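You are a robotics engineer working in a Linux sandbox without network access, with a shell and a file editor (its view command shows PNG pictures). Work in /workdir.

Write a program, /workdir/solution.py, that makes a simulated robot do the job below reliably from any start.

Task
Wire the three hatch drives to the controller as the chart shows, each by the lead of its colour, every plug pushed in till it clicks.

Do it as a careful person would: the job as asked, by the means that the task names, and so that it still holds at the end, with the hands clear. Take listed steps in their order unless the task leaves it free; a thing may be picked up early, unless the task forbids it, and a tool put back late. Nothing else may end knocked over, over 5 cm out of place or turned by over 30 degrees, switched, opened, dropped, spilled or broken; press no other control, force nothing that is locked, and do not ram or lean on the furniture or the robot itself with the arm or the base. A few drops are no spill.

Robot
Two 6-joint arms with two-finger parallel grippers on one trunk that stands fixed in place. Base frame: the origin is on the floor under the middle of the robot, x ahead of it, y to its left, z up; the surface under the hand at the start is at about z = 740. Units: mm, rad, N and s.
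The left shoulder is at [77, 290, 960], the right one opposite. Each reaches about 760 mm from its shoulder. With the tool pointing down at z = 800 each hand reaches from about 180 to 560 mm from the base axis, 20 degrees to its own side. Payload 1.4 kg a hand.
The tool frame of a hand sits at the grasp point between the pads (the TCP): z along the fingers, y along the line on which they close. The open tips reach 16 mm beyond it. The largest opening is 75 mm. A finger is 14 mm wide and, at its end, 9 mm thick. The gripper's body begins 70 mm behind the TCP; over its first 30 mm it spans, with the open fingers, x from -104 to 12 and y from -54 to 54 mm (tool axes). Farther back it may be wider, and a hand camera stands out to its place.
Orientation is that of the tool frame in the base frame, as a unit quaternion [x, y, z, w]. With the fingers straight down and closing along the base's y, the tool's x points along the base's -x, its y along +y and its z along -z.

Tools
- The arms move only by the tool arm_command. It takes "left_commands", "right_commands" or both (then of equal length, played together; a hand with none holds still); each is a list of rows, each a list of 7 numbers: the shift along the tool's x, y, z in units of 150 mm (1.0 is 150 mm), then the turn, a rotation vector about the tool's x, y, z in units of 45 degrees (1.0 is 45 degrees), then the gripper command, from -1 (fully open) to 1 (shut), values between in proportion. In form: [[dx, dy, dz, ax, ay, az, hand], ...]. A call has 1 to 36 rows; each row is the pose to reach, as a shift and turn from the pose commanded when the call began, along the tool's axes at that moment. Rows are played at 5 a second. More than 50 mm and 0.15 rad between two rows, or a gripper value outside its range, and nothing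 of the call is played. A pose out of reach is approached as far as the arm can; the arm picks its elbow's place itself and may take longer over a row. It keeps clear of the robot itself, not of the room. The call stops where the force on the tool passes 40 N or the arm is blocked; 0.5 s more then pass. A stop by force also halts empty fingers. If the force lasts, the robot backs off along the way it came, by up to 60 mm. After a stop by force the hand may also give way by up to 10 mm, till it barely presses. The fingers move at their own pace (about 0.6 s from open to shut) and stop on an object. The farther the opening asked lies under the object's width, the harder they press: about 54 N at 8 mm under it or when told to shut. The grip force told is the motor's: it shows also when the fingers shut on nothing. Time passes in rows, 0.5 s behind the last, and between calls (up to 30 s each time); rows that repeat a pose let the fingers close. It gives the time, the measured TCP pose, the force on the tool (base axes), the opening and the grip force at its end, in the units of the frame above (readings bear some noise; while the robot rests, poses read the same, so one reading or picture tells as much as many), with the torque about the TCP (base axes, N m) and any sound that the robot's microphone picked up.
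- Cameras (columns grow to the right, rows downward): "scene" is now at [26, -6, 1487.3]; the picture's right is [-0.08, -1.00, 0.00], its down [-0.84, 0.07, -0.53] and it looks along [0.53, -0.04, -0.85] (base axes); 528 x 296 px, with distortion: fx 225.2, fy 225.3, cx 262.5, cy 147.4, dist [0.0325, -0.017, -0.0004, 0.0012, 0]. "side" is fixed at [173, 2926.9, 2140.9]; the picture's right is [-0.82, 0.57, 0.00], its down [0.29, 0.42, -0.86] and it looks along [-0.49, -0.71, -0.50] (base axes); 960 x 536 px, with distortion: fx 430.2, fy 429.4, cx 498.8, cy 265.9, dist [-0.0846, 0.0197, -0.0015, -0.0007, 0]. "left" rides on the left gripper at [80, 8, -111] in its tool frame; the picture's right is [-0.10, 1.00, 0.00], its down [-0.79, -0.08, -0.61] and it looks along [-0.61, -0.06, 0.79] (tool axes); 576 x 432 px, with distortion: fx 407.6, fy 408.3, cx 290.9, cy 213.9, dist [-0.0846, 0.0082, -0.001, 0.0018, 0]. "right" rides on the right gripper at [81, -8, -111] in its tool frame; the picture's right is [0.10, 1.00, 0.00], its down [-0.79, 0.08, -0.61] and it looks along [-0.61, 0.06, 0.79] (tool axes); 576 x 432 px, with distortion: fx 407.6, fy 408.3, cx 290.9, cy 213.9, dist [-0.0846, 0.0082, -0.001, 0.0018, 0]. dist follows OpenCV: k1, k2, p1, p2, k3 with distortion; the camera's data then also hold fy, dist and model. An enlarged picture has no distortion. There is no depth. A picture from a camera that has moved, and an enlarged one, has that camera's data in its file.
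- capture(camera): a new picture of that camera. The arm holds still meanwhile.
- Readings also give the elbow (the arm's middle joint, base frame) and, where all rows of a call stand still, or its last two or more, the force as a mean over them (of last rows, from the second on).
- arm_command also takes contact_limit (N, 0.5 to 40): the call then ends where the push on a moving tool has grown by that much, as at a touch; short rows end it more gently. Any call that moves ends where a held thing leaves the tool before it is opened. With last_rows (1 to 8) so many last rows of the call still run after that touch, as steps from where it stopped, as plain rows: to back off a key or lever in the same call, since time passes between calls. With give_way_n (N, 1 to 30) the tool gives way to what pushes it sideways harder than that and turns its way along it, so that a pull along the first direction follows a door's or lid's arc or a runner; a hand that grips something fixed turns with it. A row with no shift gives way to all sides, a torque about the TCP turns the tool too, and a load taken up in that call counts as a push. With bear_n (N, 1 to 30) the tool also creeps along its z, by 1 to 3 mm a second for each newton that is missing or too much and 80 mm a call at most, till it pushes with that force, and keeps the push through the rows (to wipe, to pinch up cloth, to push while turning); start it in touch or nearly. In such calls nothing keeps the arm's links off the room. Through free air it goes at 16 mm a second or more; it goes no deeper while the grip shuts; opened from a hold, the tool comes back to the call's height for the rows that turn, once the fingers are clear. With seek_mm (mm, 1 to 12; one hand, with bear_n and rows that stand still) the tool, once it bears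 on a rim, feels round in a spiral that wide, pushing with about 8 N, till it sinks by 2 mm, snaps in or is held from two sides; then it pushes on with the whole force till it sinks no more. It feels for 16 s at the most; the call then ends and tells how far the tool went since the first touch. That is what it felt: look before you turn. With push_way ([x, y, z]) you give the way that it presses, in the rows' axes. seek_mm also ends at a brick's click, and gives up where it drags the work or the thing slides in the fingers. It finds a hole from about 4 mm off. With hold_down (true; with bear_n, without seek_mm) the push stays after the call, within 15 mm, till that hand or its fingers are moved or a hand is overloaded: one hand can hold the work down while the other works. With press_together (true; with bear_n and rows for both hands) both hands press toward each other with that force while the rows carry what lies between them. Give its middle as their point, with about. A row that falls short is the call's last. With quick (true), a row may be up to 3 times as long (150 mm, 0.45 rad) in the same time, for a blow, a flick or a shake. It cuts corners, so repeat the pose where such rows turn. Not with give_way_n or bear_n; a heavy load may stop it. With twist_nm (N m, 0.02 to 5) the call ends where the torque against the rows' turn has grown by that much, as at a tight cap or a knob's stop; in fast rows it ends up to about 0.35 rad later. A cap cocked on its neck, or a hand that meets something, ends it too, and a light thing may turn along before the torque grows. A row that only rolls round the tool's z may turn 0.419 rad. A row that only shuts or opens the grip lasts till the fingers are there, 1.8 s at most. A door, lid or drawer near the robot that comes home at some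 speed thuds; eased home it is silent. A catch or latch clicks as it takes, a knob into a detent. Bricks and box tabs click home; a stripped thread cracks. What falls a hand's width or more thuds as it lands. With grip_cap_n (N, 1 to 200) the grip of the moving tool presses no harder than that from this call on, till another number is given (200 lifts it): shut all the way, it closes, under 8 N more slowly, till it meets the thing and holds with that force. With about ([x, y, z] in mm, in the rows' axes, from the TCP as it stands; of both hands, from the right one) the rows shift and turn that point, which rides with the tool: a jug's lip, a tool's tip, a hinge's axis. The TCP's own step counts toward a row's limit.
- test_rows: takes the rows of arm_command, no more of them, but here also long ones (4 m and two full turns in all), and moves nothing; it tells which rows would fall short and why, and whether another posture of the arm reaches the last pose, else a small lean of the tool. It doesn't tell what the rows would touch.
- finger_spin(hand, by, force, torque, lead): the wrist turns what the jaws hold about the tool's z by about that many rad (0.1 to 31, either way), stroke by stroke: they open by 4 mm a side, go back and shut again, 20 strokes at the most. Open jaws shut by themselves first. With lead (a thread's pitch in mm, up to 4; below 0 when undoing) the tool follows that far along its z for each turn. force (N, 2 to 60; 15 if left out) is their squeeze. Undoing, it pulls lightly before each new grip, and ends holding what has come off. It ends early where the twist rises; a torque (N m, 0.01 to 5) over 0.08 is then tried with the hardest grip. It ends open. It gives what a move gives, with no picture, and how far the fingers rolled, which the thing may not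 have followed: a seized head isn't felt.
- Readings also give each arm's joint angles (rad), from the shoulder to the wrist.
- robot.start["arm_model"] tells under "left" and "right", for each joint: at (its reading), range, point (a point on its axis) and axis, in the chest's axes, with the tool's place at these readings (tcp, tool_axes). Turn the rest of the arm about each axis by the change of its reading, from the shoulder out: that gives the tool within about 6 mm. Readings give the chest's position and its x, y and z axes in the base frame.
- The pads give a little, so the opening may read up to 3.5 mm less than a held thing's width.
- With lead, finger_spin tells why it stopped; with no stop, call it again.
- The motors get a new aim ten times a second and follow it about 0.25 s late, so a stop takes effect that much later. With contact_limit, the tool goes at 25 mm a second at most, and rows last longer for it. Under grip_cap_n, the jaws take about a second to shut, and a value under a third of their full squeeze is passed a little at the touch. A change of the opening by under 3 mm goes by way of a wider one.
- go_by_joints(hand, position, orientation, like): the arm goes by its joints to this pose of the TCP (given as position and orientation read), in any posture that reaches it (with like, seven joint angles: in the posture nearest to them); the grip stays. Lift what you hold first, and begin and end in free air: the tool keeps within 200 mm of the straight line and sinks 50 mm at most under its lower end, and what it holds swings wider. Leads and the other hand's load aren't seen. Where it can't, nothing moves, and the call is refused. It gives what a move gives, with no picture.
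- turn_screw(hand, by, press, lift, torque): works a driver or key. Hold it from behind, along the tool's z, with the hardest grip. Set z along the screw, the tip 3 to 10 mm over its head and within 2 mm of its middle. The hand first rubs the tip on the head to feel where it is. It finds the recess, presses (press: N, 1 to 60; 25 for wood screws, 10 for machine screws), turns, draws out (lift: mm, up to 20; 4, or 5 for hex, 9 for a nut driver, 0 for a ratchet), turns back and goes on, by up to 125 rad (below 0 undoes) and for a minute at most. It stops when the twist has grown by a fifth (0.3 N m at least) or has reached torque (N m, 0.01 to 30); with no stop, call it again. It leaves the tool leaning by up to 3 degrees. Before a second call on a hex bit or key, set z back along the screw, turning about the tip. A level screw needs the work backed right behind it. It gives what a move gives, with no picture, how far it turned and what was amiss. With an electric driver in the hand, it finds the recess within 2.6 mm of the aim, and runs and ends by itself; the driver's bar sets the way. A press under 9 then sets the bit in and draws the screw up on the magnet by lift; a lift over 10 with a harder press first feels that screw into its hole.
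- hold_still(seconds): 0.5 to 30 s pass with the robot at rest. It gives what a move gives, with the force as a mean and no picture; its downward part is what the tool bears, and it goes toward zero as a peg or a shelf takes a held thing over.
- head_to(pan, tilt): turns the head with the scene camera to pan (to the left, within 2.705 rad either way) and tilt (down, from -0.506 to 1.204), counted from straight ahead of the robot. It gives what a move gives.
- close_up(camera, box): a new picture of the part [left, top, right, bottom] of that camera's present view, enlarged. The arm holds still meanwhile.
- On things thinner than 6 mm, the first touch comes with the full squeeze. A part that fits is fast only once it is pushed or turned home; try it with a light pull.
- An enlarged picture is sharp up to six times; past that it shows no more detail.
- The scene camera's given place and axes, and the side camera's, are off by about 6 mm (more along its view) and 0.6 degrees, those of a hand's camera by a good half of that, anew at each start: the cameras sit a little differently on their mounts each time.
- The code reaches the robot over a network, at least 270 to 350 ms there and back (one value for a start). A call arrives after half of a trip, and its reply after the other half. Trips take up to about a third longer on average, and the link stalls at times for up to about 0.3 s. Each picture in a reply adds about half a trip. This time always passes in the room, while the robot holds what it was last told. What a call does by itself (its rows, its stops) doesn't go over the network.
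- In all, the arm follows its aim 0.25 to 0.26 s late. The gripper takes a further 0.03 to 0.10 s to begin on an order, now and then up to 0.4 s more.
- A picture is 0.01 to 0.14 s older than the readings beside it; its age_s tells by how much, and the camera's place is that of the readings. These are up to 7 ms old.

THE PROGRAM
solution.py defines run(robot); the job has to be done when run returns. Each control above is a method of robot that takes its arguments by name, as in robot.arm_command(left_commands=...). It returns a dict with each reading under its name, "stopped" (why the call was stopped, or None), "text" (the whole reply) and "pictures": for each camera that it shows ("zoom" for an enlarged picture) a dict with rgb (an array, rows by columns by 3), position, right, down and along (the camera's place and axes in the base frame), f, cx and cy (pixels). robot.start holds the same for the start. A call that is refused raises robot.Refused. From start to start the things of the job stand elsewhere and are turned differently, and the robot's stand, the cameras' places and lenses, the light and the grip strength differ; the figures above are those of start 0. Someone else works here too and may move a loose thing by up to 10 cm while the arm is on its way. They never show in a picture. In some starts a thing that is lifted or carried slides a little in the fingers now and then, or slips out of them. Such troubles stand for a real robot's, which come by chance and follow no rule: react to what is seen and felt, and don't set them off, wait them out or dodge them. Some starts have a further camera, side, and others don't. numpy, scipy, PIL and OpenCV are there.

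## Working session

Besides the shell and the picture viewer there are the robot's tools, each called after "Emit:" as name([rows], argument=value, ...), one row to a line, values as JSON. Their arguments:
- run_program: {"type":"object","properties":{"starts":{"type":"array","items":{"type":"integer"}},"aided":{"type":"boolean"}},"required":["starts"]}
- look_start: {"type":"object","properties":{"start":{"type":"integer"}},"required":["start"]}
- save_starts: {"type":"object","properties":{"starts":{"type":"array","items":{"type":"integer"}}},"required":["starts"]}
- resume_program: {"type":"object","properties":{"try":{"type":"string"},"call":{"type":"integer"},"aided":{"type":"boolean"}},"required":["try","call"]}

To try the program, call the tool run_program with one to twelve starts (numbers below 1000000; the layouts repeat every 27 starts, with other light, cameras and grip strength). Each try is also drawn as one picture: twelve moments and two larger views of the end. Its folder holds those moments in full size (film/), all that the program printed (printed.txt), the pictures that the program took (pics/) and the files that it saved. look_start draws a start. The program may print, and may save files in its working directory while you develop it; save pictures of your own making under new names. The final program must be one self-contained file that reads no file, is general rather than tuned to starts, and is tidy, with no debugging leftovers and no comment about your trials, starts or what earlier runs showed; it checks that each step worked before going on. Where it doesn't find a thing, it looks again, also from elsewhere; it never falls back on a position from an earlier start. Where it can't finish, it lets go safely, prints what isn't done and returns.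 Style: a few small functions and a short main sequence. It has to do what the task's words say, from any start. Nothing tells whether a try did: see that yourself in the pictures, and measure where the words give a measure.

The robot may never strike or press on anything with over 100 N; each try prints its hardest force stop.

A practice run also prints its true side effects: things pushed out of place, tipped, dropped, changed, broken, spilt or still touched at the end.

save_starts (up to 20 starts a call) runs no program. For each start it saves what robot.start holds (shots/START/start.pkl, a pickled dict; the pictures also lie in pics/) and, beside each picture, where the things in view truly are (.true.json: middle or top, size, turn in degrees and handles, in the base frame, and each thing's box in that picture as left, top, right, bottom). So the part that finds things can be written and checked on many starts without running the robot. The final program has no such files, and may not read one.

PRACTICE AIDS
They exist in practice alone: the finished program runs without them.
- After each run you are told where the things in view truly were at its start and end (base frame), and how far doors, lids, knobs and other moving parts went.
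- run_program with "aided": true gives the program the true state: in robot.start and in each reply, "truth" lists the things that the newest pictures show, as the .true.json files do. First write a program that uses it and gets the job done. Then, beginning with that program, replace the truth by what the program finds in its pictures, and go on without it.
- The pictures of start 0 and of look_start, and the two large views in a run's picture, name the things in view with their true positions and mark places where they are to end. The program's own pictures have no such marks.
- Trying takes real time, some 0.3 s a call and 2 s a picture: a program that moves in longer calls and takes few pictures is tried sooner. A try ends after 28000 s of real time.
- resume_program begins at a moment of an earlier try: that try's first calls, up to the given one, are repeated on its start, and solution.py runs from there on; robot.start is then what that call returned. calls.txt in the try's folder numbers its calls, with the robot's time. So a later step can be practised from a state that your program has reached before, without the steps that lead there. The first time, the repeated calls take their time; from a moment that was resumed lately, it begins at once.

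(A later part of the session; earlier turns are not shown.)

View /workdir/tmp/m.png

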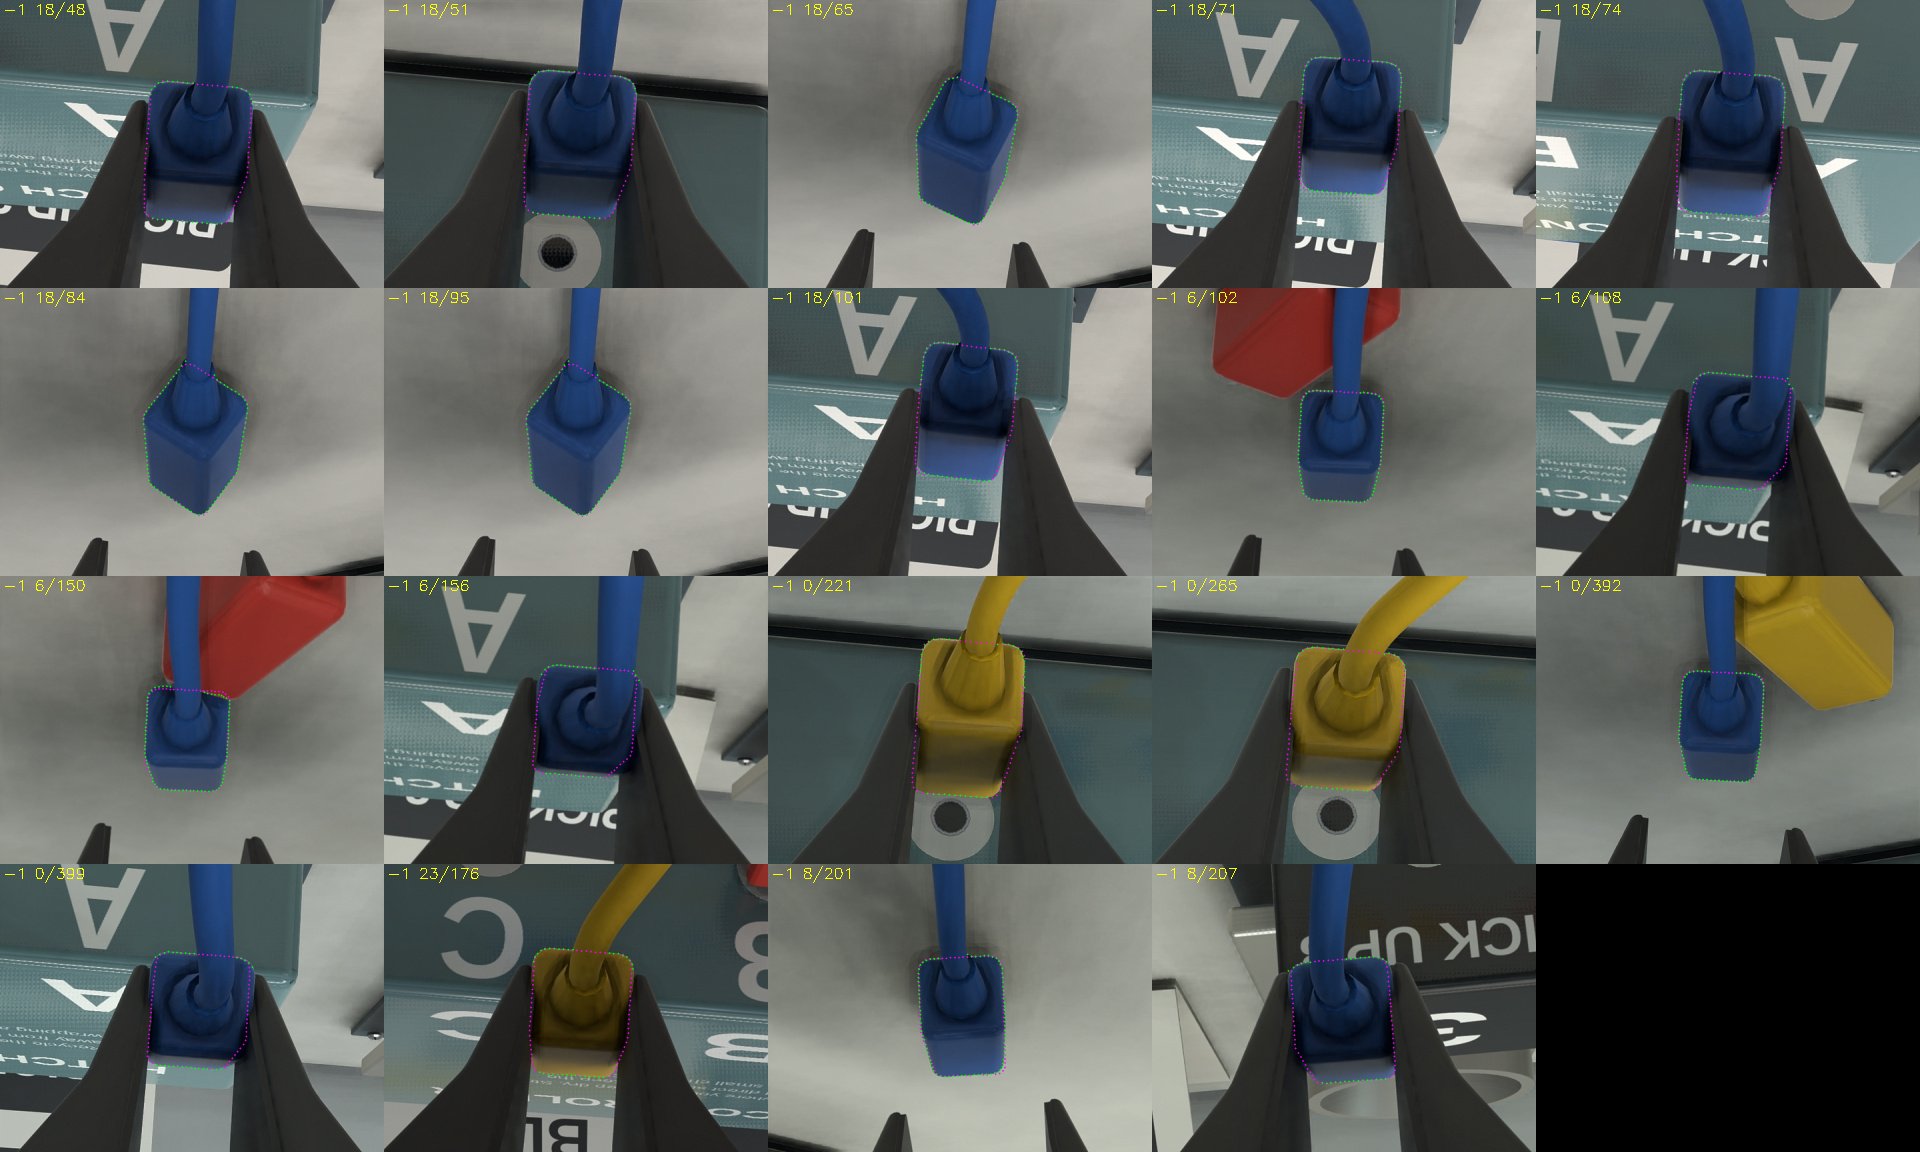

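```bash
cd /workdir && sed -n 1,480p dev/main.py
```

```text
"""Wire three hatch drives to their controller as the chart shows, guided by the two hand cameras.

Poses are 4 x 4 matrices in the base frame and lengths are in mm. A plug's frame lies in the middle of its body, with x
toward the pin. A hold is a plug's pose in the tool frame. The left hand serves the drives, the right the controller.
"""
from collections import namedtuple
from dataclasses import dataclass
from itertools import accumulate, combinations, product

import cv2
import numpy as np
from numpy.linalg import inv, norm
from scipy import ndimage
from scipy.spatial.transform import Rotation
import sys; sys.path.insert(0, "/workdir/dev"); import dbg  #D

TABLE = 740.0
PLUG_LEVEL = TABLE + 7.5
SOCKET_LEVEL = TABLE + 42
BOX_TOP = TABLE + 80
TRAVEL_LEVEL = BOX_TOP + 32
COLOURS = ("red", "yellow", "blue")
RING_RADIUS = 9.18
BODY, BODY_EDGE = np.array([14.9, 7.42, 7.42]), 2.0
FINGERTIP = np.array([6.0, 0, 16])  # the fingertips' rear corners in the tool frame
AHEAD, DOWN = np.array([1.0, 0, 0]), np.array([0, 0, -1.0])
CLEAR_RAY = np.array([-0.41, 0, 0.912])  # a line of sight of the hand camera that passes the fingers
JOINTS = [0, 1, 3, 4, 5, 6]
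FRICTION = np.radians([0.2, 0.65, 0.52, 0.42, 0.28, 0.24])  # how far each joint trails its command
STIFFNESS = np.array([80e3, 80e3, 80e3, 10e3, 10e3, 10e3])  # N mm per rad
SURVEY = [(290, 250, 990, 0, 0), (290, 250, 990, 0, 25), (290, 250, 990, 0, 50), (300, 330, 950, 35, 5),
          (380, 150, 920, -10, 25), (380, 330, 900, 0, 35), (330, 250, 900, 80, 20), (280, 200, 930, -30, -10)]
MORE_SURVEY = [(340, y, 900, 0, pitch) for pitch in (30, 20) for y in (420, 300, 180, 60)]
TABLE_MAP = np.array([[1.0, 0, 120], [0, 1, -650], [0, 0, PLUG_LEVEL], [0, 0, 1]])  # map pixel to table point
TABLE_MAP_SIZE = (580, 1300)


class Trouble(Exception):
    """A step did not work."""


class Impasse(Trouble):
    """Trying the same again at once would not help."""


# Geometry

def turn(vector):
    vector = np.asarray(vector, float)
    angle = norm(vector, axis=-1)[..., None, None] + 1e-12
    cross = np.cross(np.eye(3), vector[..., None, :]) / angle
    return np.eye(3) + np.sin(angle) * cross + (1 - np.cos(angle)) * cross @ cross


def turn_vector(pose):
    return Rotation.from_matrix(pose[:3, :3]).as_rotvec()


def rigid(shift, axes=np.eye(3)):
    pose = np.zeros(np.shape(shift)[:-1] + (4, 4))
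    pose[..., :3, :3], pose[..., :3, 3], pose[..., 3, 3] = axes, shift, 1
    return pose


def frame(position, yaw=0.0, pitch=0.0, roll=0.0):
    yaw, pitch, roll = np.radians([yaw, pitch, roll])
    return rigid(position, turn([0, 0, yaw]) @ turn([0, -pitch, 0]) @ turn([roll, 0, 0]))


def hand(position, yaw=0.0, pitch=0.0):
    """Tool pose with the fingers leaning forward from straight down by pitch."""
    return frame(position, yaw, pitch) * [-1, 1, -1, 1]


class Grip(namedtuple("Grip", "pitch height skew roll", defaults=(0, 0))):
    """A way to take a plug from behind and above, with the fingertips that high over its axis."""

    @property
    def pose(self):
        """The tool in the plug's frame."""
        return frame([-7, 0, self.height], roll=self.roll) @ hand([0, 0, 0], self.skew, self.pitch) @ rigid(-FINGERTIP)

    @property
    def opening(self):
        return 25 + 0.4 * abs(self.skew)


def raised(pose, height):
    """Higher up, and from some height on also back from the boxes."""
    return rigid([min(0, 5 - height / 4), 0, height]) @ pose


def overhead(pose):
    return raised(pose, max(0, TRAVEL_LEVEL - pose[2, 3]))


def heading(pose):
    return np.degrees(np.arctan2(pose[1, 0], pose[0, 0]))


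def apply(pose, points):
    return (pose[..., :3, :3] @ np.asarray(points, float)[..., None])[..., 0] + pose[..., :3, 3]


def subdivide(start, end):
    """Poses up to the end, no farther apart than two rows may be."""
    step = inv(start) @ end
    count = int(max(norm(step[:3, 3]) / 48, norm(turn_vector(step)) / 0.145)) + 1
    return [start @ rigid(share * step[:3, 3], turn(share * turn_vector(step))) for share in np.arange(1, count + 1) / count]


def chain(pivots, turns):
    """Motion of each link when the joints at these pivots turn by these rotation vectors."""
    steps = rigid(pivots) @ rigid(0 * pivots, turn(turns)) @ rigid(-pivots)
    return np.array(list(accumulate(np.moveaxis(steps, -3, 0), np.matmul)))


def minimise(misfit, x, rounds):
    """Robust Gauss-Newton; misfit gives the errors of the measurements and of the priors, in standard deviations."""
    for left in range(rounds, 0, -1):
        errors, priors = misfit(x)
        both = np.r_[errors, priors]
        slopes = np.array([(np.concatenate(misfit(x + step)) - both) * 1e3 for step in 1e-3 * np.eye(len(x))]).T
        weights = np.r_[1 / np.hypot(1, errors / (2 * left)), np.ones(len(priors))]
        x = x - np.linalg.lstsq(slopes * weights[:, None], both * weights, rcond=None)[0]
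    return x


def body_points():
    ways = np.array([frame([0, 0, 0], yaw, pitch)[:3, 0] for yaw, pitch in product(range(5, 360, 10), range(-85, 90, 10))])
    return np.sign(ways) * (BODY - BODY_EDGE) + BODY_EDGE * ways


def finger_points(side, opening):
    tip, root = np.array([[6, 0, 16], [6, 7, 16], [-5, 7, 16], [-5, 0, 16]]), np.array([[12, 0, -62], [12, 20, -62], [-95, 20, -62], [-95, 0, -62]])
    return (np.linspace(tip, root, 40).reshape(-1, 3) + [0, opening / 2, 0]) * [1, side, 1]


BODY_POINTS = body_points()
RING_POINTS = turn(np.radians(np.arange(0, 360, 5))[:, None] * [1, 0, 0]) @ [0, 0, RING_RADIUS]
HOUSING_POINTS = np.array([*product(np.linspace(-104, 12, 9), np.linspace(-54, 54, 7), (-70, -100)), *product((40, 70, 100), (-28, 0, 28), (-92, -130))])


def clearance(tool, opening, boxes):
    points = apply(tool, np.r_[finger_points(1, opening), finger_points(-1, opening), HOUSING_POINTS])[:, None]
    return np.maximum(boxes[:, 0] - points, points - boxes[:, 1]).max(2).min()


# Pictures

def camera_pose(data):
    return rigid(data["position"], np.array([data["right"], data["down"], data["along"]]).T)


class Picture:
    """An undistorted picture of a hand camera."""

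    def __init__(self, data, arm):
        self.rgb = data["rgb"]
        self.lens = np.array([[data["f"], 0, data["cx"]], [0, data["f"], data["cy"]], [0, 0, 1]])
        if "dist" in data:
            given = self.lens + np.diag([0, data["fy"] - data["f"], 0])
            self.rgb = cv2.undistort(self.rgb, given, np.array(data["dist"], float), None, self.lens)
        self.posture, self.pose_read = arm.posture(arm.angles()), camera_pose(data)
        self.pose = true_camera(self.posture, self.pose_read, arm.errors)
        self.free = self.beside_fingers(arm.tool(), arm.read("grip_width"))

    def project(self, points):
        local = apply(inv(self.pose), points) @ self.lens.T
        return local[..., :2] / local[..., 2:]

    def scale(self, point):
        """Pixels to the mm at that point; negative behind the camera."""
        return self.lens[0, 0] / apply(inv(self.pose), point)[2]

    def on_level(self, pixel, level):
        ray = self.pose[:3, :3] @ inv(self.lens) @ [*pixel, 1]
        return self.pose[:3, 3] + ray * (level - self.pose[2, 3]) / ray[2]

    def table_map(self, mask):
        to_pixel = self.lens @ (inv(self.pose) @ TABLE_MAP)[:3]
        return cv2.warpPerspective(mask.astype(np.float32), to_pixel, TABLE_MAP_SIZE, flags=cv2.INTER_LINEAR | cv2.WARP_INVERSE_MAP) > 0.5

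    def channels(self):
        return cv2.GaussianBlur(self.rgb.astype(np.float32), (0, 0), 0.7).transpose(2, 0, 1) + 4

    def chroma(self, colour):
        r, g, b = self.channels()
        return {"red": r - g, "yellow": g - b, "blue": b - g}[colour]

    def mask(self, colour):
        r, g, b = channels = self.channels()
        least = 0.3 * np.maximum(channels.max(0), 45)
        if colour == "red":
            return (r - np.maximum(g, b) > least) & (g - b < 0.25 * r)
        if colour == "yellow":
            return (np.minimum(r, 1.15 * g) - b > least) & (g - b > 0.25 * r) & (r > 0.9 * g)
        return (1.3 * (b - np.maximum(1.1 * r, g)) > least) & (r < 0.6 * b)

    def beside_fingers(self, tool, opening):
        covered = np.zeros(self.rgb.shape[:2], np.uint8)
        for side in (-1, 1):
            pixels = self.project(apply(tool, finger_points(side, opening)))
            cv2.fillConvexPoly(covered, cv2.convexHull(pixels.astype(np.int32)), 1)
        return depth_inside(1 - covered) > 0.8 * self.scale(tool[:3, 3])


def depth_inside(mask):
    return cv2.distanceTransform(mask.astype(np.uint8), cv2.DIST_L2, 5)


def sample(image, pixels):
    return ndimage.map_coordinates(image.astype(np.float32), [pixels[..., 1], pixels[..., 0]], order=1, mode="nearest")


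def outline(pixels, count=90):
    """Weights that blend the pixels into places spread round their hull, and the outward normals there."""
    first = cv2.convexHull(pixels.astype(np.float32), returnPoints=False)[:, 0]
    second = np.roll(first, -1)
    sides = pixels[second] - pixels[first]
    lengths = np.r_[0, np.cumsum(norm(sides, axis=1))]
    share, side = np.modf(np.interp((np.arange(count) + 0.5) / count * lengths[-1], lengths, np.arange(len(lengths))))
    side = side.astype(int)
    return np.c_[first[side], second[side]], np.c_[1 - share, share], sides[side, ::-1] * [1, -1] / norm(sides[side], axis=1)[:, None]


def fit_shape(picture, image, shape, pose_of, spread, reach, trusted):
    """Fit the outline of a convex shape to where image falls off. Gives its pose and the share of outline found."""
    x = np.zeros(len(spread))
    scale = picture.scale(pose_of(x)[:3, 3])
    blur = max(1.0, 0.15 * scale)
    for span in np.geomspace(reach, 0.5, 6):
        pairs, weights, normals = outline(picture.project(apply(pose_of(x), shape)))
        points = (shape[pairs] * weights[..., None]).sum(1)
        rim = picture.project(apply(pose_of(x), points))
        offsets = np.arange(-span * scale - 2 * blur, span * scale + 2 * blur, blur / 4)
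        lines = rim[:, None] + normals[:, None] * offsets[:, None]
        fall = -10 * ndimage.gaussian_filter1d(sample(image, lines), 4, order=1, mode="nearest") * sample(trusted & picture.free, lines)
        best = (fall * np.exp(-0.5 * (offsets / offsets[-1]) ** 2)).argmax(1)
        seen = (fall[np.arange(len(best)), best] > 0.08) & (sample(picture.free, rim + 1.5 * scale * normals) > 0.5)
        edges = rim + normals * offsets[best, None]

        def misfit(x):
            gaps = ((edges - picture.project(apply(pose_of(x), points))) * normals).sum(1)
            return gaps[seen] / max(0.5, 0.3 * span * scale), x / spread
        x = minimise(misfit, x, 2)
    dbg.fit(picture, picture.project(apply(pose_of(x), points)), edges[seen], (np.abs(misfit(x)[0]) < 2.5).sum() / len(seen))  #D
    return pose_of(x), (np.abs(misfit(x)[0]) < 2.5).sum() / len(seen)


def fit_plug(picture, colour, guess, spread, reach):
    """Refine a plug's pose; spread tells how unsure its x, y, z, yaw, pitch and roll are."""
    chroma, mask = picture.chroma(colour), picture.mask(colour)
    if not mask.any():
        return guess, 0.0
    trusted = depth_inside(mask) < 1 + 1.2 * picture.scale(guess[:3, 3])
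    image = np.maximum(chroma / np.percentile(chroma[mask], 70), -0.2)
    return fit_shape(picture, image, BODY_POINTS, lambda x: guess @ frame(x[:3], *x[3:]), spread, reach, trusted)


def fit_ring(picture, guess, spread, reach):
    leads = np.any([picture.mask(colour) for colour in COLOURS], 0)
    trusted = depth_inside(~leads) > 0.8 * picture.scale(guess)
    pose, share = fit_shape(picture, picture.channels()[0] / 100, RING_POINTS, lambda x: rigid(guess + x), spread, reach, trusted)
    return pose[:3, 3], share


def fit_lying_plug(picture, colour, guess):
    """A twisted lead may hold its plug on an edge, so several rolls are tried. The pose given leaves the roll out."""
    fits = [fit_plug(picture, colour, guess @ frame([0, 0, 0], roll=roll), [6, 6, 3, 10, 5, 12], 7) for roll in (0, -30, 30)]
    plug, share = max(fits, key=lambda fit: fit[1])
    dbg.say("  roll", np.degrees(np.arcsin(plug[2, 1])), [round(fit[1], 2) for fit in fits])  #D
    return frame(plug[:3, 3], heading(plug), np.degrees(np.arcsin(plug[2, 0]))), share


def find_plugs(picture, colour):
    """Poses of the plugs of that colour that lie on the table, the best seen first."""
    room = depth_inside(picture.table_map(picture.mask(colour)))
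    labels, count = ndimage.label(room > 6.2)
    ways = np.radians(np.arange(0, 360, 3))
    tails = -np.arange(12, 30)[:, None, None] * np.c_[np.cos(ways), np.sin(ways)]
    found = []
    for label in range(1, count + 1):
        core = np.argwhere(labels == label)
        if 8 < len(core) < 500:
            middle = np.average(core, 0, room[tuple(core.T)] - 6)[::-1]
            boots = sample(room, middle + tails).mean(0)
            guess = frame((TABLE_MAP @ [*middle, 1])[:3], np.degrees(ways[boots.argmax()]))
            if boots.max() > 3.2 and picture.scale(guess[:3, 3]) > 0:
                found.append(fit_plug(picture, colour, guess, [5, 5, 0.3, 15, 0.1, 0.1], 3))
    return [plug for plug, share in sorted(found, key=lambda fit: -fit[1]) if share > 0.55]


def ring_between(outer, hole):
    """Middle and radius of the ring that these two contours bound, if they do."""
    if len(outer) < 48 or not 0.04 < cv2.contourArea(hole) / cv2.contourArea(outer) < 0.32:
        return None
    centre, size, angle = cv2.fitEllipse(outer)
    to_circle = 2 * turn([0, 0, np.radians(angle)])[:2, :2] / np.maximum(size, 1e-3)
    rim, inner = ((contour[:, 0] - centre) @ to_circle for contour in (outer, hole))
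    big, small = (norm(points - points.mean(0), axis=1) for points in (rim, inner))
    if big.std() < 0.035 and small.std() < 0.16 * small.mean() and norm(inner.mean(0)) < 0.13:
        return np.r_[centre, max(size) / 2]
    return None


def find_rings(picture):
    """Pixels of the light rings round the sockets."""
    grey = cv2.resize(picture.channels().mean(0), None, fx=3, fy=3, interpolation=cv2.INTER_CUBIC)
    groups = []
    for level in np.geomspace(28, 204, 22):
        contours, links = cv2.findContours((grey > level).astype(np.uint8), cv2.RETR_CCOMP, cv2.CHAIN_APPROX_NONE)
        for hole, link in zip(contours, links[0] if contours else []):
            ring = ring_between(contours[link[3]], hole) if link[3] >= 0 else None
            if ring is not None:
                group = next((group for group in groups if norm(group[0][:2] - ring[:2]) < ring[2] / 2), None)
                groups.append([ring]) if group is None else group.append(ring)
    rings = [(np.median(group, 0) - [1, 1, 0]) / 3 for group in groups]
    return [ring[:2] for ring in rings if 0.8 < ring[2] / picture.scale(picture.on_level(ring[:2], SOCKET_LEVEL)) / RING_RADIUS < 1.35]


def find_fingertips(pictures, expected):
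    """Pixels of the open fingers' tips, which are dark in all pictures."""
    grey = np.max([picture.rgb.min(2) for picture in pictures], 0).astype(np.float32)
    tips = []
    for corner in expected.astype(int) - 30:
        patch = cv2.resize(grey[corner[1]:corner[1] + 60, corner[0]:corner[0] + 60], None, fx=4, fy=4, interpolation=cv2.INTER_CUBIC)
        rows, columns = np.nonzero(patch <= (np.percentile(patch, 5) + np.median(patch)) / 2)
        tips.append(corner + (np.array([columns[rows < rows.min() + 12].mean(), rows.min()]) - 1.5) / 4)
    return np.array(tips)


# The chart

def find_bar(picture, colour):
    """Right end and run of the chart's line of that colour. The hand camera sees the chart upside down."""
    labels, count = ndimage.label(picture.mask(colour))
    for label in np.argsort(-np.bincount(labels.ravel())[1:])[:4] + 1:
        pixels = np.argwhere(labels == label)[:, ::-1].astype(np.float32)
        middle, size, angle = cv2.minAreaRect(pixels)
        run = turn([0, 0, np.radians(angle)])[:2, np.argmax(size)] * max(size)
        if 50 < max(size) and 6 * min(size) < max(size) < 30 * min(size) and len(pixels) > 0.65 * np.prod(size) and abs(run[1]) < abs(run[0]):
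            run *= -np.sign(run[0])
            return middle + run / 2, run
    raise Trouble(f"no {colour} line seen on the chart")


def read_letter(picture, end, run):
    """The letter on the tile at the end of a line, told by how many holes it has."""
    down, right = np.mgrid[-0.24:0.24:96j, -0.06:0.54:120j][..., None]
    patch = sample(picture.channels()[0], end + right * run + down * run[::-1] * [-1, 1]).clip(0, 255).astype(np.uint8)
    light = patch > cv2.threshold(patch, 0, 1, cv2.THRESH_OTSU)[0]
    labels, _ = ndimage.label(light)
    sizes = np.bincount(labels.ravel())
    sizes[np.r_[0, labels[0], labels[-1], labels[:, 0], labels[:, -1]]] = 0
    letter = labels == sizes.argmax()
    holes = (np.bincount(ndimage.label(ndimage.binary_fill_holes(letter) & ~letter)[0].ravel())[1:] > 0.015 * sizes.max()).sum()
    dbg.patch(patch)  #D
    if not 200 < sizes.max() < 2000 or holes > 2:
        raise Trouble("a letter of the chart is not clear")
    return "CAB"[holes]


def read_chart(arm, controller):
    """Colour and controller socket for drives 1, 2 and 3."""
    for aside, distance, pitch in product((-70, -140, 0, 80), (560, 500), (45, 38)):
        spot = controller + [250, aside, 75]
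        if arm.face(spot, distance, [pitch], 0):
            picture = arm.zoom(spot, 480)
            dbg.show(picture, "chart")  #D
            try:
                rows = sorted(((colour, *find_bar(picture, colour)) for colour in COLOURS), key=lambda row: -row[1][1])
                chart = [(colour, read_letter(picture, end, run)) for colour, end, run in rows]
            except Trouble:
                continue
            if len({letter for _, letter in chart}) == 3:
                return chart
    raise Trouble("the chart could not be read")


# The arms. Their errors are 6 joint offsets, 4 sags, 6 joint gains, and the shift and turn of the camera on its mount.

Posture = namedtuple("Posture", "angles pivots spindles tool loads")
USUAL_ERRORS = np.r_[[0] * 6, 0.02, 0.08, 0.4, 0.2, [0] * 12]
ERROR_SPREAD = np.r_[1.5, 2.5, 2.5, 3, 2, 2.5, 0.1, 0.2, 0.6, 0.5, [1] * 6, 2.5, 2.5, 6, 0.3, 0.3, 0.3]
MIDDLE_ANGLES = np.array([0, 0.8, 1.0, 1.1, 1.57, 0])


def bend(posture, errors):
    """The motion that takes a pose of the hand as read to the true one."""
    sag = np.r_[0, errors[6:10], 0] * (posture.loads - [0, 7, 4.5, 0, 0, 0])
    slips = np.radians(errors[:6] + sag + errors[10:16] * (posture.angles - [0, 0.4, 1.3, 1, 1.57, 0]))
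    return chain(posture.pivots, posture.spindles * slips[..., None])[-1]


def mount_error(errors):
    return rigid(errors[16:19], turn(np.radians(errors[19:])))


def true_camera(posture, pose_read, errors):
    return bend(posture, errors) @ pose_read @ mount_error(errors)


class Arm:
    def __init__(self, robot, side):
        self.robot, self.side, self.readings = robot, side, dict(robot.start)
        self.sign = 1 if side == "left" else -1
        model, chest = robot.start["arm_model"][side], np.array(robot.start["chest position"])
        self.at, self.limits, pivots, self.spindles = (np.array(model[key])[JOINTS] for key in ("at", "range", "point", "axis"))
        self.pivots, self.home = pivots + chest, rigid(model["tcp"] + chest, np.array(model["tool_axes"]).T)
        self.camera = robot.start["pictures"][side]
        self.mount = inv(self.tool_read()) @ camera_pose(self.camera)
        self.errors, self.aim, self.opening, self.hold, self.sounds = USUAL_ERRORS, self.tool_read(), 75, None, []

    def read(self, name):
        return self.readings[f"{self.side}_{name}"]

    def angles(self):
        return self.solve(self.tool_read(), np.array(self.read("joint angles"))[JOINTS])

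    def tool_read(self):
        return rigid(self.read("position"), Rotation.from_quat(self.read("orientation")).as_matrix())

    def tool(self):
        return bend(self.posture(self.angles()), self.errors) @ self.tool_read()

    def posture(self, angles):
        links = chain(self.pivots, self.spindles * (angles - self.at)[:, None])
        pivots, spindles, tool = apply(links, self.pivots), apply(links, self.spindles) - links[:, :3, 3], links[-1] @ self.home
        masses = np.array([(pivots[1] + pivots[2]) / 2, (pivots[2] + pivots[3]) / 2, pivots[4], pivots[5], 0.6 * pivots[5] + 0.4 * tool[:3, 3]])
        levers = np.cross(masses - pivots[:, None], [0, 0, -1]) @ spindles[..., None]
        return Posture(angles, pivots, spindles, tool, np.triu(levers[..., 0], -1) @ [0.012, 0.01, 0.004, 0.004, 0.007])

    def solve(self, tool_read, angles=MIDDLE_ANGLES):
        for _ in range(30):
            now = self.posture(angles)
            gap = np.r_[tool_read[:3, 3] - now.tool[:3, 3], 200 * turn_vector(tool_read @ inv(now.tool))]
            if np.abs(gap).max() < 0.02:
                break
            slopes = np.c_[np.cross(now.spindles, now.tool[:3, 3] - now.pivots), 200 * now.spindles]
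            step = np.linalg.solve(slopes @ slopes.T + 25 * np.eye(6), slopes @ gap)
            angles = np.clip(angles + step * min(1, 0.5 / np.abs(step).max()), *self.limits.T)
        return angles

    def angles_for(self, tool):
        """Joint readings at which the tool truly stands at that pose."""
        angles = self.solve(tool)
        for _ in range(3):
            angles = self.solve(inv(bend(self.posture(angles), self.errors)) @ tool, angles)
        return angles

    def reaches(self, tool, margin=0.05):
        posture = self.posture(self.angles_for(tool))
        return norm((bend(posture, self.errors) @ posture.tool - tool)[:3]) < 1 and np.abs(posture.angles[:, None] - self.limits).min() > margin

    def play(self, poses):
        """Command these poses, given as the arm reads them, and tell whether all were played."""
        poses = [pose for pair in zip([self.aim] + poses, poses) for pose in subdivide(*pair)]
        for first in range(0, len(poses), 36):
            steps = inv(self.aim) @ np.array(poses[first:first + 36])
            rows = [np.r_[step[:3, 3] / 150, turn_vector(step) / (np.pi / 4), 1 - 2 * self.opening / 75].tolist() for step in steps]
            self.readings.update(self.robot.arm_command(**{f"{self.side}_commands": rows}))
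            self.sounds += [line for line in self.readings["text"].splitlines() if line.startswith("heard")]
            self.aim = self.tool_read() if self.readings["stopped"] else self.aim @ steps[-1]
            dbg.reply(self)  #D
            if self.readings["stopped"]:
                return False
        return True

    def glide(self, start, end, pace):
        """Poses that turn the joints evenly with the TCP on a line. Each joint is led by as much as it trails."""
        start, end = np.array([start, end]) + FRICTION * np.sign(end - start)
        ends = [self.posture(angles).tool[:3, 3] for angles in (start, end)]
        count = int(max(norm(ends[1] - ends[0]) / pace, np.abs(end - start).sum() / 0.12)) + 2
        poses = [rigid(place, self.posture(angles).tool[:3, :3]) for place, angles in zip(np.linspace(*ends, count), np.linspace(start, end, count))]
        return poses[1:] + poses[-1:]

    def move(self, tool, pace=30):
        return self.play(self.glide(self.angles(), self.angles_for(tool), pace))
```

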